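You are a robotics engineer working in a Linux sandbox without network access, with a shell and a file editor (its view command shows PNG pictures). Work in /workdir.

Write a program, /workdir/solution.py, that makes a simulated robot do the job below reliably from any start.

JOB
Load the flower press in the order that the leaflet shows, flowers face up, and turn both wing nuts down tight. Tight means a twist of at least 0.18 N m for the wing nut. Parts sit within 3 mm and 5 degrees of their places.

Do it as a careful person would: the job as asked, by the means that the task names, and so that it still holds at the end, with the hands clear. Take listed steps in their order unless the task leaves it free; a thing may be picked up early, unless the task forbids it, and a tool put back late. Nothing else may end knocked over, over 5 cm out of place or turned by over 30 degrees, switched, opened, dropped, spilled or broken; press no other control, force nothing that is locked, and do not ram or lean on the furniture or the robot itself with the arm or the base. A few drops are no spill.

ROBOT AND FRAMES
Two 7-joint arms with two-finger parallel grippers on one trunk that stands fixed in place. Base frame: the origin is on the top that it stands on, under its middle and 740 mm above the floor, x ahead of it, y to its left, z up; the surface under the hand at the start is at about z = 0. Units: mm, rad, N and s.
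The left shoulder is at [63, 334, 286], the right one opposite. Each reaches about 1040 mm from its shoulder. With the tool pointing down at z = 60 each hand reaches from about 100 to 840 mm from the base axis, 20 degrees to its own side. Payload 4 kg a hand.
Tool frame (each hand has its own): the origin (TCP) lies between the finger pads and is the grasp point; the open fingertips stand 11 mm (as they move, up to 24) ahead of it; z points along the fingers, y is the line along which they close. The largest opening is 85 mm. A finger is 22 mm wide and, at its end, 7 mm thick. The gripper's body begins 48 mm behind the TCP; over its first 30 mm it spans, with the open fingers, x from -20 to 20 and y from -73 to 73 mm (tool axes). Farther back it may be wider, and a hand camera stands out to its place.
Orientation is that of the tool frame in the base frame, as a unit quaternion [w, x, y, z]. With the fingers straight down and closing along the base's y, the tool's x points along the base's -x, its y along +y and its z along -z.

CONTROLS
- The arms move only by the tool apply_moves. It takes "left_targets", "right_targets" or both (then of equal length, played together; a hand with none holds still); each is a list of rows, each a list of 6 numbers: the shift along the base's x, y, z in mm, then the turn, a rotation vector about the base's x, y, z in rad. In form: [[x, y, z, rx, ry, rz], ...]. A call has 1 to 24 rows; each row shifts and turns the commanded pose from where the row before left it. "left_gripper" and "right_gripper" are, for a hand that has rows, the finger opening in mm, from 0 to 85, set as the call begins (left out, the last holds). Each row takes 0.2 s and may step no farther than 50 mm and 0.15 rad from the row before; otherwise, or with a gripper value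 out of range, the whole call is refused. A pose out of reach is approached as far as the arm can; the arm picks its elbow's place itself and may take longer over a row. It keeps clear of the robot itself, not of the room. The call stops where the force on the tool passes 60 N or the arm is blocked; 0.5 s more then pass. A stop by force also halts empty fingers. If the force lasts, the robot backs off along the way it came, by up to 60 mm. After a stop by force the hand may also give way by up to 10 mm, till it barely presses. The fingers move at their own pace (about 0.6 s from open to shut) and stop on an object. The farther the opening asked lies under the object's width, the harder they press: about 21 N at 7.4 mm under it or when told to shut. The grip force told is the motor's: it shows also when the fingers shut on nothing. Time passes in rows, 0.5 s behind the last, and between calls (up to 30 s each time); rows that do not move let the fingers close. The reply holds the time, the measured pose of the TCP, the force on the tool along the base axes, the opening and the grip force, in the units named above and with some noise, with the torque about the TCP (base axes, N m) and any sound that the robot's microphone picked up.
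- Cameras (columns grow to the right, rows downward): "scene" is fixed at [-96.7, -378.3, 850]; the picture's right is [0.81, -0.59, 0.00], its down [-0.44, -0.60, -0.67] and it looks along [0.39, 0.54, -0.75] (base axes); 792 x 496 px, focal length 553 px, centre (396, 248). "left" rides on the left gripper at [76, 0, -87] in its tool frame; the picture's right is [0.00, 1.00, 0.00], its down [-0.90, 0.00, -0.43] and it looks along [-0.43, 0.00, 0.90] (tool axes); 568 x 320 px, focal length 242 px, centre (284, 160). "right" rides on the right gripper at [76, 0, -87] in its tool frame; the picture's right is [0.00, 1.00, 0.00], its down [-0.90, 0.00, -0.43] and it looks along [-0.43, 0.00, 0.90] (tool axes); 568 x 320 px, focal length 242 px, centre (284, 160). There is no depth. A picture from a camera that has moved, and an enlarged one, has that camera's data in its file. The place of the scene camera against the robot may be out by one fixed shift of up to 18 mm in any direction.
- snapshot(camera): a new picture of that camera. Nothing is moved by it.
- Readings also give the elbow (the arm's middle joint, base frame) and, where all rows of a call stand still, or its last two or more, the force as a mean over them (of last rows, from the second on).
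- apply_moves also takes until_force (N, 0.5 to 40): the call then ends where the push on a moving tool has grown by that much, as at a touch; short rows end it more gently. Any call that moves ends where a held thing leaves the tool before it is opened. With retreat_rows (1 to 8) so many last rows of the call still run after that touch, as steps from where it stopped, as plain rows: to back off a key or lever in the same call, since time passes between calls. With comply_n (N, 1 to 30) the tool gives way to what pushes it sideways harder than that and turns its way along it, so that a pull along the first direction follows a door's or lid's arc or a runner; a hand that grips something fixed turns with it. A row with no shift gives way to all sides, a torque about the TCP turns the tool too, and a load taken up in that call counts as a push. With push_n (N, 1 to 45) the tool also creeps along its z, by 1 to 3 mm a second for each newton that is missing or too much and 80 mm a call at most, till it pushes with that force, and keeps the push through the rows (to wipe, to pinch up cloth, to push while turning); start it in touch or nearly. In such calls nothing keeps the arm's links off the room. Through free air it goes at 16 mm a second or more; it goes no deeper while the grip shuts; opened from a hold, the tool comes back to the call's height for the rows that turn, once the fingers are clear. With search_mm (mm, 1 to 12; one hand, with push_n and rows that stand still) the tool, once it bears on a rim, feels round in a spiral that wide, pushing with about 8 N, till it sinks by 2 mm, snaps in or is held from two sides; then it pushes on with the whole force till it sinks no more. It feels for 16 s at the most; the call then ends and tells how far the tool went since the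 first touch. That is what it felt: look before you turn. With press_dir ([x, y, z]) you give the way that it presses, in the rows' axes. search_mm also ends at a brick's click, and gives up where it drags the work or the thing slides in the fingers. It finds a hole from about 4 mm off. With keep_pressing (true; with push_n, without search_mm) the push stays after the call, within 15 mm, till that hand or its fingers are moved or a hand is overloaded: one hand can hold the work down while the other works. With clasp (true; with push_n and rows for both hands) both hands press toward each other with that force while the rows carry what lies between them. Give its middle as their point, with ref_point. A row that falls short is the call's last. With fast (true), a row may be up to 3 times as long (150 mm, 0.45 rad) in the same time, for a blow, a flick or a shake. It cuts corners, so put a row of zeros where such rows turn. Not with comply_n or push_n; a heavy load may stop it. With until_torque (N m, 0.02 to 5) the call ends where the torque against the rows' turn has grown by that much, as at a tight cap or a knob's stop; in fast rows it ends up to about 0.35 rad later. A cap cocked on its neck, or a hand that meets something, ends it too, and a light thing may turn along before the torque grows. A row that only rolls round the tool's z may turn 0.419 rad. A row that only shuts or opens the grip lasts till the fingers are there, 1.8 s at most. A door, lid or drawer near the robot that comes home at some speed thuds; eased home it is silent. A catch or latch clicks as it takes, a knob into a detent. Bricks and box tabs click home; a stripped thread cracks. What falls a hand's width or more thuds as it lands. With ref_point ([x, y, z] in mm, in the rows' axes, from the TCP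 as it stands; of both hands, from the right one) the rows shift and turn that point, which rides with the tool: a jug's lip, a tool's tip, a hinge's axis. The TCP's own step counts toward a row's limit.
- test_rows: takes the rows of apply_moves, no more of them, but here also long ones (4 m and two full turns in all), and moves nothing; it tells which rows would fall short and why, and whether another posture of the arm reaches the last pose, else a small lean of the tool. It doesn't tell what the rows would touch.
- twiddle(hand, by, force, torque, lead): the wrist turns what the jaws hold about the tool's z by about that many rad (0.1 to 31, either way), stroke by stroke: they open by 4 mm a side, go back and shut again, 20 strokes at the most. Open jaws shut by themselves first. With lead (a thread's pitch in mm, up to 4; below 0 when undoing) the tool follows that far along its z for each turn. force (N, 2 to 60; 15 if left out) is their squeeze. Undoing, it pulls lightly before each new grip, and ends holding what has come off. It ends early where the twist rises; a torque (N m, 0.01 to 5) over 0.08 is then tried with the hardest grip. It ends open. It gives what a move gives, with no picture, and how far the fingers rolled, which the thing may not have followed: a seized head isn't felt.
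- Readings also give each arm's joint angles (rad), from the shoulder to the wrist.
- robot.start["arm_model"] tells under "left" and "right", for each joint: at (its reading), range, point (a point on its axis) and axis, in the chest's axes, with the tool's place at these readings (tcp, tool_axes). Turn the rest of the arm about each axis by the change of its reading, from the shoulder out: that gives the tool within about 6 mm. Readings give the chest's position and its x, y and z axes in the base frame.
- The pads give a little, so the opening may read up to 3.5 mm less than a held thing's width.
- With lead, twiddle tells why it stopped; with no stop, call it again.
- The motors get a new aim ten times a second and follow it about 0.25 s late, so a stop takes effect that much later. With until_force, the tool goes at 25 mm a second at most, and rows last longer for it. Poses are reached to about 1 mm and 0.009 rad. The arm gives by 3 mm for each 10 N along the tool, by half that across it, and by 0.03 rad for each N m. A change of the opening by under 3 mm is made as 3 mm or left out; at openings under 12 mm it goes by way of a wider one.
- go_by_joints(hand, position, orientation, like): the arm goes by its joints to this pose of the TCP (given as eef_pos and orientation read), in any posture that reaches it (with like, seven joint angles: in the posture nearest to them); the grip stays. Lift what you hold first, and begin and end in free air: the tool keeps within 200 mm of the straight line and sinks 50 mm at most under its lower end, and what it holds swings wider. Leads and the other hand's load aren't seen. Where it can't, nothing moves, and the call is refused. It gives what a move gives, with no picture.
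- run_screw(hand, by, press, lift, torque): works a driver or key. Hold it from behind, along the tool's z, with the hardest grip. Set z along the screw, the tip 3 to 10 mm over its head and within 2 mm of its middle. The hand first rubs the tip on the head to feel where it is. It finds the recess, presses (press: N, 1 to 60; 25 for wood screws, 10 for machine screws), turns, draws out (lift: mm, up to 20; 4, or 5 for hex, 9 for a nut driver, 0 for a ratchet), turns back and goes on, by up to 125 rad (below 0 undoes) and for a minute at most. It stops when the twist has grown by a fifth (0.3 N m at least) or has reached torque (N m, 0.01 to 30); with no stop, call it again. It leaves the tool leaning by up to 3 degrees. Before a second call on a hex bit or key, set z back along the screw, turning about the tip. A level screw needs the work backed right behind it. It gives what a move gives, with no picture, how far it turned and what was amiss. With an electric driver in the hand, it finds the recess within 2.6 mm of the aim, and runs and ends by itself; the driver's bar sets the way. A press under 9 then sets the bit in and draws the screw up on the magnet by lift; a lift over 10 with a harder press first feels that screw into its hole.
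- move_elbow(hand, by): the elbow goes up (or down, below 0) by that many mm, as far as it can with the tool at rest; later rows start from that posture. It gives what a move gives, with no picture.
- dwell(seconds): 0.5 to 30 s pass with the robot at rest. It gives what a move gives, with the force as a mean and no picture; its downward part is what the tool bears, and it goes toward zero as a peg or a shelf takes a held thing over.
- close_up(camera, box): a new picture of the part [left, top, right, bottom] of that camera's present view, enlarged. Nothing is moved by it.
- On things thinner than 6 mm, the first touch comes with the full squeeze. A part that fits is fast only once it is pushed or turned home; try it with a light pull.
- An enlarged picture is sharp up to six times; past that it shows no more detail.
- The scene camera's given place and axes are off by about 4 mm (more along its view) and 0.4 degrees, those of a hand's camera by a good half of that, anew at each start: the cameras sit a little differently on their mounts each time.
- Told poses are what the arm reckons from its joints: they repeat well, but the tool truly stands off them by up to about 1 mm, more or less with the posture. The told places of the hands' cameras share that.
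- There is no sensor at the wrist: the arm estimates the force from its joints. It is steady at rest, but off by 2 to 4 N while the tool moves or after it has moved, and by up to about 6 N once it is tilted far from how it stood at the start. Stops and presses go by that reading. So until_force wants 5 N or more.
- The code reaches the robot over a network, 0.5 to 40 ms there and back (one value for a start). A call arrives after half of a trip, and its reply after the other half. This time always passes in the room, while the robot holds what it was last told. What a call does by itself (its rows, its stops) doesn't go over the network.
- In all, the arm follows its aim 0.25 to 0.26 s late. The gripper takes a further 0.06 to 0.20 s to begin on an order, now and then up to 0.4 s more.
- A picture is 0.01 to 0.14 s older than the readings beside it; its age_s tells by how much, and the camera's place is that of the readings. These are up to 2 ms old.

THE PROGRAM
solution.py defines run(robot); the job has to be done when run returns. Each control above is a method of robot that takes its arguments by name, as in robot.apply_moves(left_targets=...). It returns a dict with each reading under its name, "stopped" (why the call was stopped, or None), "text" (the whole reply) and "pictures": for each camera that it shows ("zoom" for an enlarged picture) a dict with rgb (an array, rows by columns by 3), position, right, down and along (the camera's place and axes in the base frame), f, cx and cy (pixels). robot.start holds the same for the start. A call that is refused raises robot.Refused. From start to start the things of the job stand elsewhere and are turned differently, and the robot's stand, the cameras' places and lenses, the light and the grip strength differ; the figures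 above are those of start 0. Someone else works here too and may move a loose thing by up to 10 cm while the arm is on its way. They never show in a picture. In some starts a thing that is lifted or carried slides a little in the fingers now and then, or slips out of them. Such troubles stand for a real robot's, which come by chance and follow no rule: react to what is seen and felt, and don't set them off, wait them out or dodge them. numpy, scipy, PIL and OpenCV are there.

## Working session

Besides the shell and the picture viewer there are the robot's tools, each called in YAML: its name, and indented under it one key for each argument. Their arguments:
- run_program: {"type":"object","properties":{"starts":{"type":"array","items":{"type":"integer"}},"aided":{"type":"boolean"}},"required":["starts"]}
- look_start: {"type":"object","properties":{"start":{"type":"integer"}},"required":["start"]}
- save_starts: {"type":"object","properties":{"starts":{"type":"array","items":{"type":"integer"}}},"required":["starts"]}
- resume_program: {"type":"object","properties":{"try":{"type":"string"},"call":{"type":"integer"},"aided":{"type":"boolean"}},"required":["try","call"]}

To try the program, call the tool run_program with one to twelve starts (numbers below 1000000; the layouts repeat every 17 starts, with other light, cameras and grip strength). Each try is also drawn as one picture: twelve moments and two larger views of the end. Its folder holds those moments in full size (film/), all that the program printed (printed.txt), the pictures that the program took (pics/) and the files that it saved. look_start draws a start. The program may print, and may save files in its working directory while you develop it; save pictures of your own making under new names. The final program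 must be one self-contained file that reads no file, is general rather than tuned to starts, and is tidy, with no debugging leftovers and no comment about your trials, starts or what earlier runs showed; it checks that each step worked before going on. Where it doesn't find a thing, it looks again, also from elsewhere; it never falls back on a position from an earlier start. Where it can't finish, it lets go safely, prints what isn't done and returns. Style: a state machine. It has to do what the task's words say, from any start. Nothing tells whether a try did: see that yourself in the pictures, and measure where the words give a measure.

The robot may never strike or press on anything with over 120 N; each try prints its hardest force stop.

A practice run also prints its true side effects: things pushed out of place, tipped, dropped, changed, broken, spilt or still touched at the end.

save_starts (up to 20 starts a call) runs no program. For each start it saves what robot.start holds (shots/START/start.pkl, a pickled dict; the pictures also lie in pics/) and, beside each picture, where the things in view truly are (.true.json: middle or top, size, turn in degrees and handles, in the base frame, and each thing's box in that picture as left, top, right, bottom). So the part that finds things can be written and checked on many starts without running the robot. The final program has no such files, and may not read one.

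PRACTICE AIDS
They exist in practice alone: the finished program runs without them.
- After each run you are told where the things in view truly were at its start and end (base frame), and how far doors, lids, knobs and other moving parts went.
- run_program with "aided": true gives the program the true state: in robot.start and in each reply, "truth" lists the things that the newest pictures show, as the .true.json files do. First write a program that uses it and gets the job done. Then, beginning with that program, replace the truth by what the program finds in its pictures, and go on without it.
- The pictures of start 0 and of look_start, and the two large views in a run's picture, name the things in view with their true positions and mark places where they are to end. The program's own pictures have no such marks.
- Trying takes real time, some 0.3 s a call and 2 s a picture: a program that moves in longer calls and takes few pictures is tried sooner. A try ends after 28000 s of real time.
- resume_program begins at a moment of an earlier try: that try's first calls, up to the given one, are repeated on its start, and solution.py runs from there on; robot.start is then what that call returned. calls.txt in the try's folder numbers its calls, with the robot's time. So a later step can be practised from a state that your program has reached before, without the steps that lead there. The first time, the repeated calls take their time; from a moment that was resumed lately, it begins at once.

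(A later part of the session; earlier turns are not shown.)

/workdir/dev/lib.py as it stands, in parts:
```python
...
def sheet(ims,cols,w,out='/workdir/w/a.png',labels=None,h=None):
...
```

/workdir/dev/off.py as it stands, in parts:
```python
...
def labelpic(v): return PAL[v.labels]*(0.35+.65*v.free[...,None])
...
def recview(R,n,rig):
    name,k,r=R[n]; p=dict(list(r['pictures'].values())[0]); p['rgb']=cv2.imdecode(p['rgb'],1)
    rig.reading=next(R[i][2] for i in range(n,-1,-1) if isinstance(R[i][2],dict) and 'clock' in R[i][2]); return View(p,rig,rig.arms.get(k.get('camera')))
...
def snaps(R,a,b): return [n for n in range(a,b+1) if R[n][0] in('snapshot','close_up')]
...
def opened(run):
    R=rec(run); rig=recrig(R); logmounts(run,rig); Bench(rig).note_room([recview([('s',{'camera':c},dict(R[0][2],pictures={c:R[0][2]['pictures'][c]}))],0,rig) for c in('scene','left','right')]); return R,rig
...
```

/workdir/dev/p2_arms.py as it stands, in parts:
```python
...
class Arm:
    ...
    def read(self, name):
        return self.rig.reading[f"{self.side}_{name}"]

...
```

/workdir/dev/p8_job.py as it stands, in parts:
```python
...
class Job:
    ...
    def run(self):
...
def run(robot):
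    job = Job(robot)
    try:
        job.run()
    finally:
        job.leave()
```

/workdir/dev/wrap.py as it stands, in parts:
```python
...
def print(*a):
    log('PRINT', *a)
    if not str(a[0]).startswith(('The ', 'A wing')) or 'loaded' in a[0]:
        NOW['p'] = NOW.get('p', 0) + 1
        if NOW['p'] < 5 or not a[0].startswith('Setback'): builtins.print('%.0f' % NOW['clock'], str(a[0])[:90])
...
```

```bash
cd /workdir; cat dev/p3_kit.py dev/p5_find.py dev/drop4.py
```

```text
# ---------------------------------------------------------------------------------------------
# The kit. A part's frame lies in the middle of its underside, with x along its length.
# ---------------------------------------------------------------------------------------------

@dataclass(frozen=True)
class Kind:
    name: str
    length: float
    width: float
    height: float
    hole: float = 0.0
    colour: str = ""
    marks: str = ""
    spots: tuple = ()

    @property
    def half(self):
        return np.array([self.length, self.width, self.height]) / 2


BASE = Kind("press base", 204, 80, 16, 0, "orange")
VENT = Kind("vent card", 190, 54, 4, 5.5, "pale")
VIOLET = Kind("violet blotter", 190, 54, 4, 5.5, "pale", "violet", (-44, 0, 44))
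FELT = Kind("felt pad", 190, 54, 4, 5.5, "green")
DAISY = Kind("daisy blotter", 190, 54, 4, 5.5, "pink", "pale", (-44, 0, 44))
BOARD = Kind("top board", 204, 58, 12, 5.0, "orange", "pale", (-41, 41))
NUT = Kind("wing nut", 39, 14.8, 9.5, 4.0, "gold")
WING_FACES = Kind("nut's wings", 39, 3.3, 8.5)
WING_TIPS = Kind("toppled wing nut", 6, 39, 3.3)
KNOB = Kind("knob", 28, 28, 34)

LAYERS = (VENT, VIOLET, FELT, DAISY, VENT, BOARD)
ENDS = (-1, 1)
POST_X, POST_RADIUS, POST_TOP = 80.0, 4.0, 59.0
STACK_TOP = BASE.height + sum(kind.height for kind in LAYERS)
REST_HEIGHT, LEVEL = 12.0, 0.07
NUT_FLAT, TOPPLED = np.pi / 8, 2.0
NUT_MIDDLE, OVER_HUB, WING_TIP = 7.0, 12.7, 15.5
THREAD_PITCH, THREAD_START = 1.25, 55.4


@dataclass(eq=False)
class Thing:
    kind: Kind
    pose: np.ndarray
    face_up: bool = True
    likeness: float = 1.0

    @property
    def place(self):
        return self.pose[:3, 3]

    @property
    def on_rest(self):
        return self.kind in LAYERS and tilt(self.pose) < LEVEL and abs(self.place[2] - REST_HEIGHT) < 2.5

    @property
    def backed(self):
        """Whether it lies flat on something that leaves the fingertips no room below it."""
        return tilt(self.pose) < LEVEL and not self.on_rest

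    def solid(self, margin=0.0):
        """The corners of the thing's box."""
        corners = grid(*[(-half - margin, half + margin) for half in self.kind.half])
        return apply(self.pose, corners + (0, 0, self.kind.height / 2))

    def distance(self, points):
        """From points to the thing's box."""
        inside = apply(inverse(self.pose), points) - (0, 0, self.kind.height / 2)
        return np.linalg.norm(np.maximum(np.abs(inside) - self.kind.half, 0), axis=-1)


def same(thing, other):
    """Whether two sightings are of one thing."""
    way = np.r_[thing.place[:2] - other.place[:2], 0]
    near = np.linalg.norm(way) < 28 if thing.kind is NUT else other.distance(other.place + way) < 20
    return near and thing.kind.colour == other.kind.colour


# The leaflet's frame lies in the middle of its lower edge, x to the reader's right, y away from them.
LEAFLET_WIDTH, LEAFLET_HEIGHT, LEAFLET_SLOPE = 420.0, 297.0, 1.1


def on_leaflet(across, up, depth=(0,)):
    """Points of the sheet, in the leaflet's frame."""
    return apply(turn(LEAFLET_SLOPE, 0, 0), grid(across, up, depth))


def leaflet_balls(pose):
    points = on_leaflet(np.linspace(-195, 195, 12), np.linspace(12, LEAFLET_HEIGHT - 12, 9), (-8,))
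    return np.c_[apply(pose, points), np.full(len(points), 26.0)]


def leaflet_solid(pose):
    sheet = on_leaflet((-LEAFLET_WIDTH / 2 - 8, LEAFLET_WIDTH / 2 + 8), (0, LEAFLET_HEIGHT))
    return apply(pose, np.vstack([sheet, sheet * (1, 1.4, 0)]))


# ---------------------------------------------------------------------------------------------
# Finding things by their colours. A pattern is a list of (points, colour, whether it is wanted).
# ---------------------------------------------------------------------------------------------

RASTER = 8


def border(kind, margin, height):
    """Points along a part's outline, a margin outside it."""
    length, width = kind.half[:2] + margin
    return np.vstack([grid(np.linspace(-length, length, 9), (-width, width), (height,)),
                      grid((-length, length), np.linspace(-0.6 * width, 0.6 * width, 4), (height,))])


def petals(kind):
    """Points on each of the flowers, or doilies, that a layer has on its face."""
    return np.array([grid(np.add(x, (-8, -6, 6, 8)), (-2, 0, 2), (kind.height,)) for x in kind.spots])


def part_pattern(kind):
    """Only its flowers tell the violet blotter from a vent card, and only doilies the top board from the base."""
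    pattern = [(np.vstack([border(kind, -4, kind.height), border(kind, -9, kind.height)]), kind.colour, True),
               (border(kind, 7, kind.height), kind.colour, False)]
    if kind is VIOLET:
        pattern.append((np.vstack(petals(VIOLET)), VIOLET.marks, True))
    if kind is BASE:
        pattern.append((np.vstack(petals(BOARD)), BOARD.marks, False))
    return pattern


def press_pattern(top, height):
    """The base, with the upper face of its topmost layer at this height."""
    if top is BASE:
        return part_pattern(BASE)
    rim = [] if top is BOARD else [(border(BASE, -3, BASE.height), "orange", True)]
    return rim + [(np.vstack([border(top, -4, height), border(top, -9, height)]), top.colour, True),
                  (border(BASE, 9, BASE.height), "orange", False)]


def leaflet_pattern():
    """The sheet's lower edge and its sides, and the two brown drawings in its bottom row."""
    edge = np.linspace(-200, 200, 17)
    drawings = np.vstack([on_leaflet(np.linspace(30, 170, 5), (25, 75)), on_leaflet((-135, -120), (52, 60)),
                          on_leaflet((-105, -90, -75), (36, 42))])
    paper = np.vstack([on_leaflet((-185, -25), (20, 45, 70)), on_leaflet((-202, 202), (40, 80, 130, 190))])
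    return [(drawings, "orange", True), (paper, "pale", True), (grid(edge, (-20,), (0,)), "pale", False)]


def likeness(views, pattern, places, height):
    """From 0 to 1, how well the pictures show a pattern at each of the places (x, y, yaw)."""
    cos, sin = np.cos(places[:, 2:]), np.sin(places[:, 2:])
    score = np.ones(len(places))
    for points, colour, wanted in pattern:
        x, y, z = points.T
        world = np.dstack([places[:, :1] + cos * x - sin * y, places[:, 1:2] + sin * x + cos * y,
                           np.broadcast_to(z + height, (len(places), len(z)))])
        labels = np.hstack([view.colours_at(world) for view in views])
        seen = np.sum(labels != UNSEEN, axis=1)
        right = np.sum(labels == LABEL[colour], axis=1)
        right = right if wanted else seen - right
        score *= right / np.maximum(seen, (0.7 if wanted else 0.5) * len(points))
    return score


def search(views, pattern, seeds, yaws, height, count):
    """The best few distinct matches of a pattern, as (likeness, pose)."""
    places = np.c_[np.repeat(seeds, len(yaws), axis=0), np.tile(yaws, len(seeds))]
    scores, found = likeness(views, pattern, places, height), []
    for _ in range(count if len(places) else 0):
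        if scores.max() < 0.2:
            break
        place = places[scores.argmax()]
        scores[np.linalg.norm(places[:, :2] - place[:2], axis=1) < 40] = 0
        for size in (4.0, 2.0, 1.0):
            near = place + grid(*[range(-2, 3)] * 3) * (size, size, size / 100)
            local = likeness(views, pattern, near, height)
            place = near[local > local.max() - 0.02].mean(axis=0)
        found.append((local.max(), flat_pose(place[0], place[1], height, place[2])))
    return sorted(found, key=lambda match: -match[0])


def table_points(height):
    """A raster, along the mat's axes, of all places where the mat can lie."""
    return apply(MAT_AXES, np.dstack(np.meshgrid(np.arange(0, 760, RASTER), np.arange(-760, 600, RASTER), [height])))


def seeds_of(view, colour, height):
    """Places on the mat with a good share of a colour about them."""
    points = table_points(height)
    share = cv2.blur(np.float32(view.colours_at(points) == LABEL[colour]), (7, 7))
    return points[(share > 0.25) & view.rig.on_mat(points)][:, :2]


def find_mat_edge(views):
    """Where the mat's right edge lies across the table; in doubt, nearer to the robot."""
    points = table_points(0)
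    bare = np.any([view.colours_at(points) == LABEL["mat"] for view in views], axis=0)
    count, patches = cv2.connectedComponents(cv2.morphologyEx(np.uint8(bare), cv2.MORPH_OPEN, np.ones((3, 3))))
    if count < 2:
        return 0.0
    across = points[patches == 1 + np.bincount(patches.ravel())[1:].argmax()] @ MAT_AXES[:3, 1]
    return max(across.min(), across.max() - MAT_SIZE[1])


HALF_TURN = np.arange(0, np.pi, np.pi / 24)


def find_leaflet(views):
    """The best match of the leaflet, as (likeness, pose). By itself the scene camera judges its distance badly."""
    seeds, yaws = grid(np.arange(300, 740, 16), np.arange(-480, 590, 24)), np.arange(-2.5, -0.6, 0.1)
    groups = (1.0, views), (0.9, [view for view in views if view.arm]), (0.65, [view for view in views if not view.arm])
    matches = [(trust * score, pose) for trust, group in groups
               for score, pose in search(group, leaflet_pattern(), seeds, yaws, 0.0, 3)]
    return max(matches, key=first, default=(0.0, None))


def find_press(view, top, height):
    """The best match of the press, as (likeness, pose)."""
    seeds = seeds_of(view, top.colour, height)
    return (search([view], press_pattern(top, height), seeds, HALF_TURN, 0.0, 3) + [(0.0, None)])[0]


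def face_shown(views, kind, pose):
    """Of the flowers that a layer at this pose would show, the share that the pictures do show."""
    if not kind.spots:
        return 1.0
    spots = [spot[spot != UNSEEN] for view in views for spot in view.colours_at(apply(pose, petals(kind)))]
    return np.mean([np.mean(spot == LABEL[kind.marks]) > 0.2 for spot in spots if len(spot) > 8] or 0.0)


def find_layers(view, height=10.0):
    """The cards and the top board that a picture shows."""
    found = []
    for kind in dict.fromkeys(LAYERS):
        seeds = seeds_of(view, kind.colour, height + kind.height)
        for score, pose in search([view], part_pattern(kind), seeds, HALF_TURN, height, 5 if kind is VENT else 3):
            if score > 0.4 and not (kind is VENT and face_shown([view], VIOLET, pose)):
                found.append(Thing(kind, pose, face_shown([view], kind, pose) > 0, score))
    return found


def gold_patches(view, height):
    """The rays to gold patches that would have about a nut's size at this height."""
    gold, found = view.labels == LABEL["gold"], []
    for mask in (gold, gold & (brassiness(view.tones) > 0.3)):
        mask = cv2.morphologyEx(np.uint8(mask) & view.free, cv2.MORPH_CLOSE, np.ones((3, 3)))
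        _, _, stats, centres = cv2.connectedComponentsWithStats(mask)
        rays = np.c_[(centres[1:] - view.centre) / view.focal, np.ones(len(centres) - 1)] @ view.pose[:3, :3].T
        depths = (height - view.pose[2, 3]) / np.minimum(rays[:, 2], -0.01)
        areas = stats[1:, cv2.CC_STAT_AREA] * (depths / view.focal) ** 2
        found += [ray / np.linalg.norm(ray) for area, ray in zip(areas, rays) if 70 < area < 1000]
    return found


def find_nuts(view, height=0.0):
    """The wing nuts that a picture shows, taken to stand at this height."""
    found, eye = [], view.pose[:3, 3]
    for ray in gold_patches(view, height + NUT_MIDDLE):
        place = eye + ray * (height + NUT_MIDDLE - eye[2]) / ray[2]
        core = place + np.vstack([circle(12) * radius for radius in (4, 6, 8)])
        tones = view.sample(view.tones, view.project(core))
        depth = min((-np.median(tones[:, 1]) - 0.35) / 0.25, (np.median(brassiness(tones)) - 0.1) / 0.15, 1)
        score = depth * np.mean(view.colours_at(core) == LABEL["gold"])
        if score > 0.3:
            found.append(Thing(NUT, shift(*place[:2], height), True, score))
    return found


# dev only: drop layers right over the press; no nuts
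_bring_layer = Job.bring_layer; _choose = Job.choose
DROPPED = collections.Counter()
def bring_layer(self):
    key = self.bench.layers
    seed = int(abs(self.rig.robot.start['left_eef_pos'][0] * 10 + self.rig.robot.start['right_eef_pos'][1] * 1000))
    old = seed in [58929, 234134, 491, 61077, 221332]
    if key in np.random.default_rng(seed).permutation(6)[:4 if old else 6] and DROPPED[key] < 1:
        DROPPED[key] += 1
        rng = np.random.default_rng(seed + 1 + key)
        step = rng.uniform(-8, 8), rng.choice([-1, 1]) * rng.choice([3, 8, 14, 22, 32, 45] if old else [1, 3, 5, 8, 12, 18]), rng.uniform(72, 98)
        s, above = easiest(self.arm, either_way(self.bench.press @ shift(*step) @ turn(0, 0, rng.uniform(-.06, .06))), self.hold, self.thing.kind)
        if s < 1.5:
            self.arm.travel(raised(above, 20) @ self.hold, within=ROUGHLY)
            self.arm.reach(above @ self.hold)
            log('DROP', self.thing.kind.name, np.array(step))
            self.arm.command([[0, 0, 0, 0, 0, 0]] * 2, self.arm.opening + 4)
            self.arm.command([[0, 0, 15, 0, 0, 0]] * 2)
            self.arm.set_fingers(80)
            self.arm.command([[0, 0, 15, 0, 0, 0]] * 2)
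            raise Trouble('dropped on purpose')
    return _bring_layer(self)
def choose(self):
    t = [(t['name'][:5], t['centre'], t['yaw'], t['tilt']) for t in self.rig.reading.get('truth') or [] if t['name'] == self.bench.wanted.name]
    log('truth', t)
    return None if self.bench.layers == 6 else _choose(self)
Job.bring_layer, Job.choose = bring_layer, choose
```

```bash
cd /workdir; cat dev/off.py | head -80; for s in 186 192 193; do echo == $s; grep -n -A45 'DROP top' runs/035_start$s/log.txt | cut -c1-210 | grep -v 'call ' | head -60; done
```

```text
exec(open('/workdir/dev/lib.py').read())
import os,types,time,json
exec(compile(''.join(open(f).read() for f in sorted(glob.glob('/workdir/dev/p[1-8]*_*.py'))),'parts','exec'))
RUNS=['014_start9','014_start4']+['015_start%d'%i for i in(0,12,1000,15,2,7,16,5)]
KINDS={k.name:k for k in LAYERS+(BASE,NUT)}
def exact(run): return run+'/../'+run
def open_run(run):
    S=pickle.load(open(f'/workdir/runs/{run}/shots.pkl','rb')); n=int(run.split('start')[1])
    rig=Rig(types.SimpleNamespace(start=pickle.load(open(f'/workdir/shots/{n if os.path.exists(f"/workdir/shots/{n}") else n%17}/start.pkl','rb'))))
    return S,rig
def view(p,rig):
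    p['rgb']=cv2.imdecode(p['png'],1); rig.reading=p['state']
    v=View(p,rig,rig.arms.get(p['cam'])); v.tag=p['tag']; v.truth=p['truth']; del p['rgb']; return v
def things(truth):
    out=[]
    for t in truth or []:
        if t['name'] in KINDS:
            th=Thing(KINDS[t['name']],flat_pose(*t['centre'][:2],t['centre'][2]-t['size'][2]/2-(.5 if t['size'][2]%2 else 0),np.radians(t['yaw']))); th.tilt=t['tilt']; out.append(th)
    return out
PAL=np.array([(70,90,130),(230,230,230),(0,180,0),(255,100,180),(130,0,255),(200,90,0),(240,220,120),(255,255,0),(0,0,0)])
def labelpic(v): return PAL[v.labels]*(0.35+.65*v.free[...,None])
def layout_truth(n):
    tr={}
    for f in sorted(glob.glob(f'/workdir/shots/{n%17}/pics/*.true.json')):
        for t in json.load(open(f))['things']: tr[t['name'],tuple(t['centre'])]=t
    return list(tr.values())
def drawfit(v,outline,pose,k=3):
    im=cv2.resize(v.rgb,None,fx=k,fy=k,interpolation=cv2.INTER_CUBIC).clip(0,255).astype('u1'); n,(P,U,A,D)=trace(v,outline,pose,v.pose,1.0)
    for u in v.project(apply(pose,outline.points)): cv2.circle(im,tuple(np.int32((u+.5)*k)),1,(0,0,255),-1)
    m=np.sum((v.project(apply(pose,P))-U)*A,1)/D
    for u,mm in zip(U,m): cv2.circle(im,tuple(np.int32((u+.5)*k)),2,(0,255,0) if abs(mm)<2 else (255,0,0),-1)
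    return im
def calibrate(S,rig,verbose=False):
    for h,a in rig.arms.items():
        V=[view(p,rig) for p in S if p['tag']=='calib' and p['cam']==h]
        if not V: continue
        T=[t for v in V for t in things(v.truth)]; b=[t for t in T if t.kind is BASE][0]; top=max([t.place[2]+t.kind.height for t in T if np.linalg.norm(t.place[:2]-b.place[:2])<8])
        if top>17: V=[v.without(apply(b.pose,grid((-95,95),(-27,27),(16,top)))) if 0 else v for v in V]
        t0=time.time(); F=fit_edges(V,outline_of(BASE),b.pose,ON_TABLE,calibrate=True); a.mount=F.mount
        if verbose: print(h,'top',top,'sup %.2f'%F.support,'base',difference(F.pose,b.pose)*[1,1,1,57,57,57],'mount',difference(F.mount,CAMERA_MOUNT)*[1,1,1,1e3,1e3,1e3],'single',np.array([(inverse(F.pose)@fit_edges([v],outline_of(BASE),F.pose,(10,10,5,.001,.001,.1)).pose)[:3,3] for v in V]).T.round(1).tolist(),'%.1fs'%(time.time()-t0))
def drawshape(v,shape,pose,show=False):
    c=shape.paint(v,pose); im=v.rgb.copy()
    if show:
        g=np.median(v.tones[(c<0)&(v.free>0)],axis=0); im=np.dstack([127+127*np.clip(shape.evidence(v,g),-1,1)*v.free]*3)
    im[cv2.morphologyEx(np.uint8(c>0),cv2.MORPH_GRADIENT,np.ones((2,2)))>0]=(0,0,255); return im
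def rec(run):
    R=pickle.load(open(glob.glob(f'/workdir/runs/{run}/rec.pkl')[0],'rb')); return R
def recview(R,n,rig):
    name,k,r=R[n]; p=dict(list(r['pictures'].values())[0]); p['rgb']=cv2.imdecode(p['rgb'],1)
    rig.reading=next(R[i][2] for i in range(n,-1,-1) if isinstance(R[i][2],dict) and 'clock' in R[i][2]); return View(p,rig,rig.arms.get(k.get('camera')))
def recrig(R): return Rig(types.SimpleNamespace(start=R[0][2]))
def calls(run,a,b,side):
    R=rec(run); rig=recrig(R); arm=rig.arms[side]
    for n in range(a,b+1):
        name,k,r=R[n]
        if isinstance(r,str): print(n,name,r); continue
        if 'clock' in r: rig.reading=r
        rows=np.array(k.get(side+'_targets',[[0]*6])); 
        print(n,name,len(rows),rows.sum(0),{a:b for a,b in k.items() if 'targets' not in a and a not in('position','orientation','like')},'->',arm.pose[:3,3],'yaw %.2f'%heading(arm.pose),np.array(arm.read('joint angles')),'st %.1f'%arm.strain(arm.pose),[l[:170] for l in r['text'].split('\n') if not l.startswith(('left_','right_','chest','clock','picture'))])
def log(*a): pass
def snaps(R,a,b): return [n for n in range(a,b+1) if R[n][0] in('snapshot','close_up')]
def logmounts(run,rig):
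    import re
    for l in open(f'/workdir/runs/{run}/log.txt'):
        if ' calibrate ' in l and 'STATE' not in l:
            d=np.array(re.findall(r'\[([^\]]*)\]',l)[1].split(),float)/[1,1,1,1e3,1e3,1e3]; rig.arms[l.split()[3]].mount=moved(CAMERA_MOUNT,d)
def opened(run):
    R=rec(run); rig=recrig(R); logmounts(run,rig); Bench(rig).note_room([recview([('s',{'camera':c},dict(R[0][2],pictures={c:R[0][2]['pictures'][c]}))],0,rig) for c in('scene','left','right')]); return R,rig
def brief(run,a,b,side):
    R=rec(run); rig=recrig(R); arm=rig.arms[side]
    for n in range(a,b+1):
        name,k,r=R[n]
        if isinstance(r,str) or 'clock' not in r: continue
        rig.reading=r; rows=np.array(k.get(side+'_targets',[[0]*6])).sum(0)
        print(n,name[:6],rows[[2,5]],k.get(side+'_gripper',''),k.get('push_n',''),'%.1f'%r['clock'],arm.pose[:3,3].round(1),'yaw %.2f'%heading(arm.pose),'op',arm.opening,arm.read('wrist_force'),arm.read('moment')[2],(r['stopped'] or '')[:25])
== 186
400: 726  947 DROP top board [ 7.68 -3.   88.92]
401- 730  952 PRINT Setback: dropped on purpose
402- 730  952 STATE recover
403- 733  956 STATE survey
404- 740  963 leaflet 0.93 [527.67 189.  ]
405- 740  963 survey [307.94 138.82   0.36] ('wing', [149.0, 133.0], 0.94, True) ('wing', [194.0, -45.0], 0.94, True) ('top ', [365.0, 154.0], 0.91, True)
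406- 740  963 STATE choose
407- 740  963 truth [('top b', [367.0, 148.0, 27.0], -84.0, 22)]
408- 740  963 STATE feel_press
409- 746  972 press 0.80 0.41 [307.43 138.67   0.34] 96.10 1.29 False
410- 749  979 pinch [310.2  169.14  94.34] [309.7 168.7  71.4]
411- 750  982 pinched 0.00 [309.7 168.7  71.5] 0.01 [-1.0, 1.5, 1.1]
412- 750  982 STATE recover
413- 752  984 STATE survey
414- 759  990 leaflet 0.97 [526.67 188.83]
415- 759  990 survey [307.43 138.67   0.34] ('top ', [365.0, 146.0], 1.0, True) ('wing', [148.0, 135.0], 0.97, True) ('wing', [195.0, -45.0], 0.94, True)
416- 759  990 STATE choose
417- 759  990 truth [('top b', [367.0, 148.0, 27.0], -84.0, 22)]
418- 759  990 choose top board [364.64 146.39  10.  ] True 2.43 left top board 0 0 0 72
419- 759  990 STATE examine
420- 766 1001 fallen 0.65
421- 766 1001 measure top board 0.65 0.15 [361.78 147.84  11.87] [96.33 22.38] True
422- 766 1001 grip left top board 0 0 0 72
423- 766 1001 STATE pick
424- 769 1006 fallen 0.66
425- 769 1006 measure top board 0.66 0.12 [361.95 148.    11.27] [96.24 22.35] True
426- 774 1014 STOP apply_moves stopped in row 5 (left hand): the force on the tool changed by as much as was asked; the commanded pose now lies on the row's line, as far along as th
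427- 776 1016 spread 4.20
428- 777 1018 STOP apply_moves stopped in row 1 (left hand): the force on the tool changed by as much as was asked; the commanded pose now lies on the row's line, as far along as th
429- 777 1018 down 3.90 4.15
430- 778 1019 PRINT Setback: the fingers did not close on the top board as they should
431- 778 1019 STATE recover
432- 780 1021 STATE survey
433- 787 1029 leaflet 0.93 [528.   189.43]
434- 787 1029 survey [307.43 138.67   0.34] ('wing', [195.0, -47.0], 1.0, True) ('wing', [148.0, 132.0], 0.94, True) ('top ', [356.0, 142.0], 0.93, True)
435- 787 1029 STATE choose
436- 787 1029 truth [('top b', [359.0, 147.0, 27.0], -84.0, 22)]
437- 787 1029 choose top board [355.79 141.92  10.  ] True 3.66 right top board 0 3.14 0 72
438- 787 1029 STATE examine
439- 794 1039 fallen 0.59
440- 794 1039 measure top board 0.59 0.14 [352.77 146.3   11.69] [96.01 22.33] True
441- 794 1039 PRINT Setback: the top board is not where it seemed to be
442- 794 1039 STATE recover
443- 794 1039 STATE survey
444- 799 1045 leaflet 0.88 [521. 193.]
445- 799 1045 survey [307.43 138.67   0.34] ('wing', [150.0, 133.0], 1.0, True) ('wing', [194.0, -45.0], 1.0, True) ('top ', [358.0, 155.0], 0.92, True)
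== 192
346: 649  821 DROP top board [-6.8   8.   83.53]
347- 653  825 PRINT Setback: dropped on purpose
348- 653  825 STATE recover
349- 656  828 STATE survey
350- 663  836 leaflet 0.92 [528.44 173.67]
351- 663  836 survey [327.7  127.12   0.9 ] ('wing', [173.0, 103.0], 1.0, True) ('wing', [183.0, 195.0], 0.94, True) ('top ', [276.0, 110.0], 0.9, True)
352- 663  836 STATE choose
353- 663  836 truth [('top b', [268.0, 114.0, 26.0], 98.0, 21)]
354- 663  836 STATE feel_press
355- 666  842 press 0.90 0.39 [327.91 126.88   0.93] 97.89 False False
356- 669  849 pinch [329.74 157.41  94.94] [330.3 157.   72.2]
357- 670  852 pinched 0.00 [330.5 157.1  72.1] 0.00 [-1.4, 0.9, -0.2]
358- 670  852 STATE recover
359- 672  854 STATE survey
360- 678  860 leaflet 0.92 [527.12 177.  ]
361- 678  860 survey [327.91 126.88   0.93] ('wing', [173.0, 105.0], 1.0, True) ('wing', [183.0, 196.0], 0.97, True) ('top ', [275.0, 113.0], 0.95, True)
362- 678  860 STATE choose
363- 678  860 truth [('top b', [268.0, 114.0, 26.0], 98.0, 21)]
364- 678  860 choose top board [275.13 112.6   10.  ] True 2.65 right top board 0 3.14 0 72
365- 678  860 STATE examine
366- 685  870 fallen 0.84
367- 685  870 measure top board 0.84 0.10 [274.99 114.34  11.95] [97.55 21.72] True
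368- 685  870 grip right top board 24 0 0 72
369- 685  870 STATE pick
370- 691  881 measure top board 0.83 0.07 [274.49 114.27  11.28] [97.58 22.16] True
371- 693  884 STOP apply_moves stopped in row 5 (right hand): the force on the tool changed by as much as was asked; the commanded pose now lies on the row's line, as far along as t
372- 695  886 spread 4.84
373- 696  887 STOP apply_moves stopped in row 2 (right hand): the force on the tool changed by as much as was asked; the commanded pose now lies on the row's line, as far along as t
374- 696  887 down 4.94 5.29
375- 697  889 PRINT Setback: the fingers did not close on the top board as they should
376- 697  889 STATE recover
377- 698  890 STOP apply_moves stopped in row 2 (right hand): the held thing left the tool; the commanded pose is now the measured one
378- 699  891 STATE survey
379- 707  900 leaflet 0.94 [530.   174.67]
380- 707  900 survey [327.91 126.88   0.93] ('wing', [173.0, 107.0], 1.0, True) ('wing', [183.0, 196.0], 0.97, True) ('top ', [299.0, 112.0], 0.93, True)
381- 707  900 STATE choose
382- 707  900 truth [('top b', [292.0, 115.0, 27.0], 96.0, 22)]
383- 707  900 choose top board [299.24 111.53  10.  ] True 3.72 left top board 0 0 0 72
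384- 707  900 STATE examine
385- 714  911 fallen 0.56
386- 714  911 measure top board 0.56 0.15 [297.62 115.57  11.55] [96.35 22.01] True
387- 714  911 PRINT Setback: the top board is not where it seemed to be
388- 714  911 STATE recover
389- 714  911 STATE survey
390- 720  918 leaflet 0.92 [528.44 173.67]
391- 720  918 survey [327.91 126.88   0.93] ('wing', [184.0, 193.0], 1.0, True) ('wing', [173.0, 106.0], 1.0, True) ('top ', [299.0, 111.0], 0.93, True)
== 193
321: 586  740 DROP top board [-1.14  8.   75.43]
322- 590  744 PRINT Setback: dropped on purpose
323- 590  744 STATE recover
324- 593  747 STATE survey
325- 600  755 leaflet 0.91 [532.67 112.93]
326- 600  755 survey [334.4   74.45   0.71] ('wing', [206.0, -8.0], 0.94, True) ('top ', [274.0, 81.0], 0.91, True) ('wing', [178.0, 116.0], 0.89, True)
327- 600  755 STATE choose
328- 600  755 truth [('top b', [270.0, 73.0, 26.0], -82.0, 17)]
329- 600  755 STATE feel_press
330- 603  761 press 0.80 0.33 [334.76  74.65   0.72] 100.54 False False
331- 606  768 pinch [335.17 105.25  94.71] [334.4 105.8  72.1]
332- 607  770 pinched 0.00 [334.8 106.2  71.9] 0.00 [1.6, 2.3, -2.5]
333- 607  770 STATE recover
334- 609  772 STATE survey
335- 615  777 leaflet 0.92 [529.33 114.33]
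336- 615  777 survey [334.76  74.65   0.72] ('wing', [206.0, -8.0], 1.0, True) ('top ', [274.0, 81.0], 0.91, True) ('wing', [177.0, 124.0], 0.8, True)
337- 615  777 STATE choose
338- 615  777 truth [('top b', [270.0, 73.0, 26.0], -82.0, 17)]
339- 615  777 choose top board [274.34  80.97  10.  ] True 2.72 right top board 0 3.14 0 72
340- 615  777 STATE examine
341- 622  787 measure top board 0.89 0.20 [274.77  73.02  11.89] [97.51 17.95] True
342- 622  787 grip right top board 0 0 0 72
343- 622  787 STATE pick
344- 628  796 measure top board 0.90 0.11 [274.9   73.19  11.66] [97.43 17.26] True
345- 631  799 STOP apply_moves stopped in row 5 (right hand): the force on the tool changed by as much as was asked; the commanded pose now lies on the row's line, as far along as t
346- 633  801 spread 9.21
347- 634  802 STOP apply_moves stopped in row 2 (right hand): the force on the tool changed by as much as was asked; the commanded pose now lies on the row's line, as far along as t
348- 634  802 down 9.41 9.74
349- 634  802 PRINT Setback: a finger meets something beside the top board
350- 634  802 STATE recover
351- 634  802 STATE survey
352- 642  811 leaflet 0.91 [531.23 112.23]
353- 642  811 survey [334.76  74.65   0.72] ('wing', [206.0, -7.0], 0.97, True) ('top ', [274.0, 81.0], 0.94, True) ('wing', [176.0, 123.0], 0.83, True)
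354- 642  811 STATE choose
355- 642  811 truth [('top b', [270.0, 73.0, 26.0], -82.0, 17)]
356- 642  811 choose top board [273.99  81.24  10.  ] True 3.73 left top board 0 0 0 72
357- 642  811 STATE examine
358- 650  822 measure top board 0.93 0.13 [274.45  74.29  11.67] [97.79 17.67] True
359- 650  822 grip left top board 0 3.14 0 72
360- 650  822 STATE pick
361- 660  836 measure top board 0.93 0.12 [274.5   74.2   11.45] [97.83 17.16] True
362- 662  838 STOP apply_moves stopped in row 5 (left hand): the force on the tool changed by as much as was asked; the commanded pose now lies on the row's line, as far along as th
363- 664  840 spread 9.92
364- 665  841 STOP apply_moves stopped in row 2 (left hand): the force on the tool changed by as much as was asked; the commanded pose now lies on the row's line, as far along as th
365- 665  841 down 9.72 10.26
366- 665  841 PRINT Setback: a finger meets something beside the top board
```

```bash
cd /workdir; cat dev/p5b_fit.py; sed -n 120,176p dev/p5c_shape.py
```

```text
# ---------------------------------------------------------------------------------------------
# Measuring poses by edges
# ---------------------------------------------------------------------------------------------

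# How far a pose may be off its first guess: the shift and the turn, in the part's own axes.
ON_TABLE = (10, 10, 0.3, 0.001, 0.001, 0.1)
UNMOVED = (1, 1, 0.3, 0.001, 0.001, 0.008)
ON_POSTS = (3, 3, 3, 0.01, 0.01, 0.03)
ANYHOW = (10, 10, 8, 0.12, 0.12, 0.1)
IN_HAND = (8, 1.5, 5, 0.01, 0.15, 0.02)
MOUNT_SPREAD = (3, 3, 3, 0.005, 0.005, 0.005)


@dataclass
class Outline:
    """Points of a part's upper edges, the outward normals there, and the height of the walls below."""
    points: np.ndarray
    normals: np.ndarray
    wall: float
    colour: str


def circle(count):
    angles = (np.arange(count) + 0.5) * 2 * np.pi / count
    return np.c_[np.cos(angles), np.sin(angles), np.zeros(count)]


def outline_of(kind):
    length, width, _ = kind.half
    points, normals = [], []
    for side in (-1, 1):
        along = grid(np.linspace(4 - length, length - 4, 48), (side * width,), (kind.height,))
        across = grid((side * length,), np.linspace(3 - width, width - 3, 24), (kind.height,))
        points += [along, across]
        normals += [np.tile((0, side, 0), (len(along), 1)), np.tile((side, 0, 0), (len(across), 1))]
        if kind.hole:
            points.append(circle(20) * kind.hole + (side * POST_X, 0, kind.height))
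            normals.append(-circle(20))
    return Outline(np.vstack(points), np.vstack(normals), kind.height, kind.colour)


def trace(view, outline, pose, camera, reach):
    """Find an outline's edges within some mm of where they are expected.

    Returns how many of its points the picture covers, and for those with an edge: the points,
    the edge's pixels, its normals in the picture and its uncertainty in pixels.
    """
    def project(points):
        return view.project(apply(pose, points), camera)

    eye = apply(inverse(pose), camera[:3, 3])
    wall_shows = np.sum((eye - outline.points) * outline.normals, axis=1) > 0
    wall = np.linalg.norm(project(outline.points) - project(outline.points - (0, 0, outline.wall)), axis=1)
    points = outline.points - np.outer(wall_shows, (0, 0, outline.wall))
    pixels = project(points)
    across = (project(points + np.cross(outline.normals, (0, 0, 1))) - pixels)[:, ::-1] * (1, -1)
    across /= np.linalg.norm(across, axis=1, keepdims=True) + 1e-9
    across *= np.sign(np.sum(across * (project(points + outline.normals) - pixels), axis=1, keepdims=True))
    wall *= wall_shows * np.abs(np.sum(across * (pixels - project(outline.points)), axis=1)) / (wall + 1e-9)

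    span = max(2.0, reach * view.focal / np.median(np.linalg.norm(eye - points, axis=1)))
    offsets = np.arange(-np.ceil(span) - 3, np.ceil(span) + 3.1, 0.5)
    lines = pixels[:, None] + across[:, None] * offsets[:, None]
    covered = view.shows(lines)[:, np.abs(offsets) <= 3].all(axis=1)
    colour = sum(view.sample(view.rgb, lines + across[:, None, ::-1] * (side, -side)) for side in (-1, 0, 1)) / 3
    tones = view.sample(view.tones, lines)
    contrast = np.where(wall[:, None] > 1.5, 150 * np.linalg.norm(tones[:, 4:, :2] - tones[:, :-4, :2], axis=2),
                        np.linalg.norm(colour[:, 4:] - colour[:, :-4], axis=2))
    middle, spread = np.array(COLOURS[outline.colour])
    own = np.exp(-np.sum(((tones - middle) / spread)[..., :2] ** 2, axis=2) / 12)
    own = np.maximum(own, view.sample(np.float32(view.labels == LABEL[outline.colour]), lines))
    merit = (np.sqrt(contrast[:, 4:-4]) * np.minimum(own[:, :-12], own[:, 1:-11] + 0.3) * view.shows(lines)[:, 6:-6]
             * np.exp(-0.5 * (offsets[6:-6] / span) ** 2))
    peaks = (contrast[:, 4:-4] >= contrast[:, 3:-5]) & (contrast[:, 4:-4] > contrast[:, 5:-3])
    best = np.argmax(merit * peaks, axis=1)
    rows = np.arange(len(points))
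    found = covered & ((merit * peaks)[rows, best] > 1.8)
    before, peak, after = (contrast[rows, best + 4 + step] for step in (-1, 0, 1))
    offset = offsets[best + 6] + 0.25 * (after - before) / np.maximum(2 * peak - before - after, 1e-6)
    doubt = 0.35 + np.minimum(wall, 2.5) * 0.5 + 4 / np.maximum(peak, 1)
    return covered.sum(), (points[found], (pixels + across * offset[:, None])[found], across[found], doubt[found])


@dataclass
class Fit:
    pose: np.ndarray
    support: float
    doubt: float = 0.0
    mount: np.ndarray = None

    @property
    def sound(self):
        return self.support > 0.6 and self.doubt < 0.8


def firmest(fit):
    return fit.support


def fit_edges(views, outline, guess, spread, reach=8.0, calibrate=False):
    """The pose that best explains the edges in some pictures; on request also the camera's mount."""
    spread = np.r_[spread, MOUNT_SPREAD if calibrate else ()]
    state = np.zeros(len(spread))

    def cameras(state):
        return [view.pose @ nudge(state[6:]) if calibrate else view.pose for view in views]

    def misses(state, edges):
        pose = guess @ nudge(state[:6])
        return np.concatenate([np.sum((view.project(apply(pose, points), camera) - pixels) * across, axis=1) / doubt
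                               for view, camera, (points, pixels, across, doubt) in zip(views, cameras(state), edges)])

    for stage in (reach, reach / 2, 2.0, 1.0):
        covered, edges = zip(*[trace(view, outline, guess @ nudge(state[:6]), camera, stage)
                               for view, camera in zip(views, cameras(state))])
        for tolerance in (4 * stage, 2 * stage, max(stage, 1.5), max(stage / 2, 1.5)):
            miss = misses(state, edges)
            slopes = np.transpose([(misses(state + step * 1e-3, edges) - miss) / 1e-3 for step in np.diag(spread)])
            weights = 0.25 / (1 + (miss / tolerance) ** 2) ** 2
            firmness = slopes.T @ (slopes * weights[:, None]) + np.eye(len(spread))
            state -= spread * np.linalg.solve(firmness, slopes.T @ (weights * miss) + state / spread)
    hits = np.split(np.abs(misses(state, edges)) < 3, np.cumsum([len(points) for points, *_ in edges]))
    support = min([hit.sum() / count for hit, count in zip(hits, covered) if count > 30], default=0.0)
    doubt = (spread * np.sqrt(np.diag(np.linalg.inv(firmness))))[:2].max()
    mount = views[0].arm.mount @ nudge(state[6:]) if calibrate else None
    return Fit(guess @ nudge(state[:6]), support, doubt, mount)
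             for yaw in yaws for step in grid((-3, 0, 3), (-3, 0, 3), (0,))]
            for roll, yaws in ((0.0, HALF_TURN[::2]), (TOPPLED, 2 * HALF_TURN))]


def measure_nut(views, around):
    """The pose of the nut that lies nearest to a point, however it lies."""
    firmness, pull = np.eye(3) * 1e-4, np.asarray(around) * 1e-4
    for view in views:
        rays = gold_patches(view, around[2])
        if not rays:
            return Fit(shift(*around), 0.0)
        eye = view.pose[:3, 3]
        ray = max(rays, key=lambda ray: ray @ (around - eye))
        across = np.eye(3) - np.outer(ray, ray)
        firmness, pull = firmness + across, pull + across @ eye
    upright, lying = nut_poses(np.linalg.solve(firmness, pull))
    fit = fit_shape(views, NUT_SHAPE, upright, (1.5, 1.5, 1.5, 0, 0, 0.1))
    others = [fit_shape(views, NUT_SHAPE, guesses, (1.5, 1.5, 1.5, 0.15, 0.15, 0.15)) for guesses in (upright, lying)]
    return max([fit] + others, key=lambda each: each.support + 0.03 * (each is fit))


def measure_layer(views, thing, spread=ANYHOW):
    """The pose of a card or board; its silhouette helps where the edges are not found near the guess."""
    outline = outline_of(thing.kind)
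    fit = fit_edges(views, outline, thing.pose, spread)
    if fit.support > 0.75:
        return fit
    rough = fit_shape(views, layer_shape(thing.kind), [thing.pose], np.multiply(spread, 0.6))
    return max(fit, fit_edges(views, outline, rough.pose, spread, 4.0), key=firmest)


def measure_fallen_layer(views, thing):
    """The pose of a layer that may lie much higher and more askew than it seemed, as on the posts' tops."""
    kind, level = thing.kind, flat_pose(*thing.place[:2], 0, heading(thing.pose))
    guesses = [level @ shift(*step) @ turn(roll, 0, 0) for roll in (-0.7, -0.35, 0, 0.35, 0.7)
               for step in grid(range(-72, 73, 18), range(-20, 21, 10), range(0, 61, 15))]
    shapes = [layer_shape(kind)] + [marks_shape(kind)] * bool(kind.spots)
    roughs = [fit_shape(views, shape, guesses, np.multiply(ANYHOW, 0.6)).pose for shape in shapes]
    return max((fit_edges(views, outline_of(kind), rough, ANYHOW, 4.0) for rough in roughs), key=firmest)


def settle_nut(views, fit):
    """A nut that is measured about upright on the table stands exactly so."""
    if tilt(fit.pose) > 0.35 or abs(fit.pose[2, 3]) > 6:
        return fit
    guesses = [flat_pose(*fit.pose[:2, 3] + step, 0, heading(fit.pose)) for step in grid(*[(-2, 0, 2)] * 2)]
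    return fit_shape(views, NUT_SHAPE, guesses, (1, 1, 0, 0, 0, 0.06))


def settle_layer(views, kind, fit):
    """A layer that is measured about level with the table or with a rest lies exactly so."""
    for level in (0.0, REST_HEIGHT):
        if tilt(fit.pose) < LEVEL and -3.0 < fit.pose[2, 3] - level < 4.3:
            flat = fit_edges(views, outline_of(kind), flat_pose(*fit.pose[:2, 3], level, heading(fit.pose)),
                             ON_TABLE, 3.0)
            return Fit(flat_pose(*flat.pose[:2, 3], level, heading(flat.pose)), fit.support, fit.doubt)
    return fit
```

```bash
cd /workdir; for s in 195 197; do echo == $s; grep -n -A40 'DROP violet' runs/035_start$s/log.txt | cut -c1-260 | head -60; done; cat dev/lib.py; sed -n 1,119p dev/p5c_shape.py
```

```text
== 195
81: 155  190 DROP violet blotter [ 3.92 18.   83.11]
82- 159  194 PRINT Setback: dropped on purpose
83- 159  194 STATE recover
84- 162  198 STATE survey
85- 167  201 leaflet 0.90 [569.    2.5]
86- 167  201 survey [377.54 -30.11  -0.03] ('felt', [332.0, 304.0], 1.0, True) ('top ', [524.0, -323.0], 1.0, True) ('dais', [336.0, -362.0], 0.98, True) ('wing', [199.0, 40.0], 0.97, True) ('wing', [272.0, -132.0], 0.94, True) ('vent', [294.0, 17.0], 0.89, Tr
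87- 167  201 STATE choose
88- 167  201 truth [('viole', [339.0, -29.0, 19.0], -79.0, 18)]
89- 167  201 STATE feel_press
90- 170  207 press 0.65 0.14 [377.08 -29.78  -0.  ] 101.08 0.62 False
91- 173  212 pinch [373.27   0.05  74.  ] [373.1  -0.4  72.1]
92- 174  215 pinched 0.00 [373.8   0.3  72.1] 0.00 [-1.3, -0.5, 2.0]
93- 174  215 STATE recover
94- 176  217 STATE survey
95- 182  221 leaflet 0.88 [565.67   6.67]
96- 182  221 survey [377.08 -29.78  -0.  ] ('felt', [331.0, 304.0], 1.0, True) ('wing', [202.0, 37.0], 1.0, True) ('dais', [336.0, -362.0], 1.0, True) ('top ', [524.0, -324.0], 1.0, True) ('vent', [295.0, 18.0], 0.87, True) ('wing', [270.0, -133.0], 0.81, True
97- 182  221 STATE choose
98- 182  221 truth [('viole', [339.0, -29.0, 19.0], -79.0, 18)]
99- 182  221 STATE look_around
100- 185  226 STATE choose
101- 185  226 truth [('viole', [339.0, -29.0, 19.0], -79.0, 18)]
102- 185  226 STATE look_around
103- 188  229 STATE choose
104- 188  229 truth [('viole', [339.0, -29.0, 19.0], -79.0, 18)]
105- 188  229 STATE look_around
106- 195  239 STATE choose
107- 195  239 truth [('viole', [339.0, -29.0, 19.0], -79.0, 18)]
108- 195  239 STATE look_around
109- 198  243 STATE choose
110- 198  243 truth [('viole', [339.0, -29.0, 19.0], -79.0, 18)]
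111- 198  243 STATE look_around
112- 207  257 STATE choose
113- 207  257 truth [('viole', [339.0, -29.0, 19.0], -79.0, 18)]
114- 207  257 STATE look_around
115- 214  267 STATE choose
116- 214  267 truth [('viole', [339.0, -29.0, 19.0], -79.0, 18)]
117- 214  267 STATE look_around
118- 220  274 STATE choose
119- 220  274 truth [('viole', [339.0, -29.0, 19.0], -79.0, 18)]
120- 220  274 STATE look_around
121- 225  279 STATE choose
== 197
81: 167  219 DROP violet blotter [ 3.83 18.   87.11]
82- 171  223 PRINT Setback: dropped on purpose
83- 171  223 STATE recover
84- 174  227 STATE survey
85- 181  234 leaflet 1.00 [532.  179.5]
86- 181  234 survey [340.57 146.38   0.17] ('felt', [359.0, 482.0], 1.0, True) ('wing', [152.0, -16.0], 1.0, True) ('dais', [275.0, -176.0], 1.0, True) ('wing', [130.0, 182.0], 0.97, True) ('top ', [432.0, -147.0], 0.96, True) ('vent', [284.0, 42.0], 0.87, Tru
87- 181  234 STATE choose
88- 181  234 truth [('viole', [294.0, 141.0, 16.0], -75.0, 21)]
89- 181  234 STATE feel_press
90- 185  244 press 0.62 0.19 [340.67 146.4    0.17] 101.11 0.80 False
91- 188  250 pinch [336.86 176.21  74.18] [337.1 175.8  71.4]
92- 189  253 pinched 0.00 [337.1 175.9  71.6] 0.00 [0.9, 0.2, -1.0]
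93- 189  253 STATE recover
94- 191  255 STATE survey
95- 198  261 leaflet 0.97 [532.83 176.33]
96- 198  261 survey [340.67 146.4    0.17] ('felt', [359.0, 482.0], 1.0, True) ('wing', [152.0, -15.0], 1.0, True) ('dais', [273.0, -177.0], 1.0, True) ('wing', [129.0, 187.0], 0.97, True) ('top ', [434.0, -150.0], 0.88, True) ('vent', [283.0, 41.0], 0.85, Tru
97- 198  261 STATE choose
98- 198  261 truth [('viole', [294.0, 141.0, 16.0], -75.0, 21)]
99- 198  261 STATE look_around
100- 201  266 STATE choose
101- 201  266 truth [('viole', [294.0, 141.0, 16.0], -75.0, 21)]
102- 201  266 STATE look_around
103- 204  270 STATE choose
104- 204  270 truth [('viole', [294.0, 141.0, 16.0], -75.0, 21)]
105- 204  270 STATE look_around
106- 211  282 STATE choose
107- 211  282 truth [('viole', [294.0, 141.0, 16.0], -75.0, 21)]
108- 211  282 STATE look_around
109- 214  285 STATE choose
110- 214  285 truth [('viole', [294.0, 141.0, 16.0], -75.0, 21)]
111- 214  285 STATE look_around
112- 223  300 STATE choose
113- 223  300 truth [('viole', [294.0, 141.0, 16.0], -75.0, 21)]
114- 223  300 choose violet blotter [346.33 204.58  10.  ] False 3.70 right violet blotter 0 3.14 0 68
115- 223  300 STATE examine
116- 225  303 STATE survey
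117- 230  308 leaflet 1.00 [532.71 174.1 ]
118- 230  308 survey [340.67 146.4    0.17] ('felt', [360.0, 481.0], 1.0, True) ('dais', [275.0, -178.0], 1.0, True) ('wing', [151.0, -16.0], 0.97, True) ('wing', [129.0, 186.0], 0.94, True) ('top ', [431.0, -151.0], 0.92, True) ('vent', [284.0, 41.0], 0.83, T
119- 230  308 STATE choose
120- 230  308 truth [('viole', [294.0, 141.0, 16.0], -75.0, 21)]
121- 230  308 STATE look_around
import pickle,cv2,numpy as np,glob,sys
np.set_printoptions(precision=2,suppress=True,linewidth=200)
def load(run):
    S=pickle.load(open(glob.glob(f'/workdir/runs/{run}*/shots.pkl')[0],'rb'))
    for p in S: p['rgb']=cv2.imdecode(p['png'],1)
    return S
def sheet(ims,cols,w,out='/workdir/w/a.png',labels=None,h=None):
    h=h or int(w*320/568); R=[]
    for i,im in enumerate(ims):
        im=np.clip(im,0,255).astype('u1')
        if im.ndim==2: im=np.dstack([im]*3)
        k=min(w/im.shape[1],h/im.shape[0]); im=cv2.resize(im[:,:,::-1],None,fx=k,fy=k,interpolation=cv2.INTER_AREA if k<1 else cv2.INTER_CUBIC)
        c=np.zeros((h,w,3),'u1'); c[:im.shape[0],:im.shape[1]]=im[:h,:w]
        if labels: cv2.putText(c,str(labels[i]),(4,14),0,.5,(0,0,255),1)
        R.append(c)
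    while len(R)%cols: R.append(R[0]*0)
    cv2.imwrite(out,np.vstack([np.hstack(R[i:i+cols]) for i in range(0,len(R),cols)]))
def sub(f,a,b):
    f=glob.glob('/workdir/dev/'+f+'_*.py')[0]; s=open(f).read(); assert s.count(a)==1,(f,s.count(a),a); open(f,'w').write(s.replace(a,b))


# ---------------------------------------------------------------------------------------------
# Measuring poses by silhouettes
# ---------------------------------------------------------------------------------------------

@dataclass
class Shape:
    """Convex solids to paint in order (1 the thing, -1 its ground, 0 either), and what tells the two apart."""
    coats: list
    evidence: Callable

    def paint(self, view, pose):
        canvas = np.zeros(view.free.shape, np.int8)
        for solid, value in self.coats:
            pixels = np.clip(view.project(apply(pose, solid)), -9000, 9000)
            cv2.fillConvexPoly(canvas, cv2.convexHull(np.int32(pixels * 16)), value, shift=4)
        return canvas


def drum(radius, *heights):
    return np.vstack([circle(20) * radius + (0, 0, height) for height in heights])


def wing(side, margin):
    profile = np.array([(7.5, 2), (13.8, 4.9), (19.1, 11.7), (19.2, 18.4), (17.8, 20.6), (11.3, 21.2), (5.8, 9.4)])
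    profile = profile + margin * np.sign(profile - profile.mean(axis=0))
    return np.array([(side * x, y, z) for x, z in profile for y in (-1.65 - margin, 1.65 + margin)])


def yellower(view, ground):
    """Brass is yellower than what it lies on, or else it glares."""
    glare = (view.rgb[..., :2].min(axis=2) > 245) & (view.rgb[..., 2] < view.rgb[..., 1] - 12)
    brassier = (brassiness(view.tones) - brassiness(ground) - 0.22) / 0.1
    return np.where(glare, 1.0, np.maximum((ground[1] - view.tones[..., 1] - 0.26) / 0.12, brassier))


def whiter(view, ground):
    warmth, ground_warmth = view.tones[..., 0] - view.tones[..., 1], ground[0] - ground[1]
    return np.minimum((ground_warmth + 0.35) / 2 - warmth, view.tones[..., 2] - ground[2] + 0.45) / 0.08


def warm(view, _ground):
    return (view.tones[..., 0] - view.tones[..., 1] - 0.42) / 0.2


def layer_shape(kind):
    own = [LABEL[colour] for colour in (kind.colour, kind.marks) if colour]
    thing = Thing(kind, np.eye(4))
    return Shape([(thing.solid(7), -1), (thing.solid(), 1)], lambda view, _: 2.0 * np.isin(view.labels, own) - 1)


def marks_shape(kind):
    """The flowers or doilies on a layer's face."""
    def marked(view, _ground):
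        return 2.0 * cv2.morphologyEx(np.uint8(view.labels == LABEL[kind.marks]), cv2.MORPH_CLOSE, np.ones((7, 7))) - 1

    discs = [(drum(0.3 * kind.width, kind.height) + (x, 0, 0), 1) for x in kind.spots]
    return Shape([(border(kind, -3, kind.height), -1)] + discs, marked)


def loaded_press_shape():
    base, board = Thing(BASE, np.eye(4)), Thing(BOARD, shift(0, 0, STACK_TOP - BOARD.height))
    return Shape([(np.vstack([base.solid(6), board.solid(6)]), -1), (np.vstack([base.solid(), board.solid()]), 0),
                  (base.solid(), 1), (board.solid(), 1)], warm)


NUT_SHAPE = Shape([(drum(13.5, 0, 9), -1), (wing(-1, 2.5), -1), (wing(1, 2.5), -1), (drum(10.5, 0, 3), 1),
                   (drum(7.5, 0, 10.5), 1), (wing(-1, 0), 1), (wing(1, 0), 1)], yellower)
POST_SHAPE = Shape([(drum(6.5, -4, 2), -1), (drum(POST_RADIUS, -20, -6), 0),
                    (np.vstack([drum(POST_RADIUS, -8, -1.2), drum(POST_RADIUS - 1, 0)]), 1)], whiter)
PRESS_SHAPE = loaded_press_shape()


def climb(merit, moves):
    """The numbers, near zero, with the highest merit; they are sought by ever finer moves."""
    state = np.zeros(moves.shape[1])
    best = merit(state)
    for _ in range(5):
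        for _ in range(12):
            before = state
            for move in (*moves, *-moves):
                if (value := merit(state + move)) > best:
                    state, best = state + move, value
            if state is before:
                break
            while (value := merit(2 * state - before)) > best:
                before, state, best = state, 2 * state - before, value
        moves = moves / 2
    return state


def fit_shape(views, shape, guesses, steps):
    """The pose, near the best of some guesses, whose silhouette agrees most with the pictures."""
    evidence = []
    for view in views:
        ground = view.tones[(shape.paint(view, guesses[0]) < 0) & (view.free > 0)]
        ground = np.median(ground, axis=0) if len(ground) else np.zeros(3)
        evidence.append(np.float32(np.clip(shape.evidence(view, ground), -1, 1) * view.free))

    def merit(pose):
        canvases = [shape.paint(view, pose) for view in views]
        return sum(seen[canvas > 0].sum() - seen[canvas < 0].clip(0).sum() for canvas, seen in zip(canvases, evidence))

    def support(view, seen):
        canvas = shape.paint(view, pose) * view.free
        return min(np.sum(seen[canvas == value]) * value / max(np.sum(canvas == value), 100) for value in (1, -1))

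    guess = max(guesses, key=merit)
    moves = np.diag(np.float64(steps))
    eye = apply(inverse(guess), np.mean([view.pose[:3, 3] for view in views], axis=0))
    moves[2, :3] = steps[2] * eye / np.linalg.norm(eye)
    pose = guess @ nudge(climb(lambda state: merit(guess @ nudge(state)), moves[np.nonzero(steps)]))
    return Fit(pose, (1 + min(map(support, views, evidence))) / 2)


def nut_poses(middle):
    """How a nut can lie with its middle near a point: upright, and on its side."""
    return [[flat_pose(*middle + step, yaw) @ turn(roll, 0, 0) @ shift(0, 0, -NUT_MIDDLE)
```

```bash
cd /workdir; cat > w/t20.py <<'E'
exec(open('/workdir/dev/off.py').read())
ims=[];lab=[]
for run,a,b in(('035_start195',162,174),('035_start197',174,189),('035_start186',759,770)):
    R,rig=opened(run)
    S=snaps(R,a,b); print(run,[(n,R[n][1].get('camera')) for n in S])
    for n in [S[0],S[-1]]:
        v=recview(R,n,rig); ims+=[v.rgb]; lab+=[f'{run[-3:]} {n}']
    ims+=[labelpic(v)]; lab+=['']
sheet(ims,3,640,labels=lab,h=400)
E
python3 w/t20.py
```

```text
035_start195 [(165, 'scene'), (166, 'left'), (167, 'right'), (170, 'right')]
035_start197 [(179, 'scene'), (180, 'left'), (181, 'right'), (185, 'right')]
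035_start186 [(759, 'right'), (762, 'left'), (764, 'left'), (766, 'left'), (769, 'left')]
```

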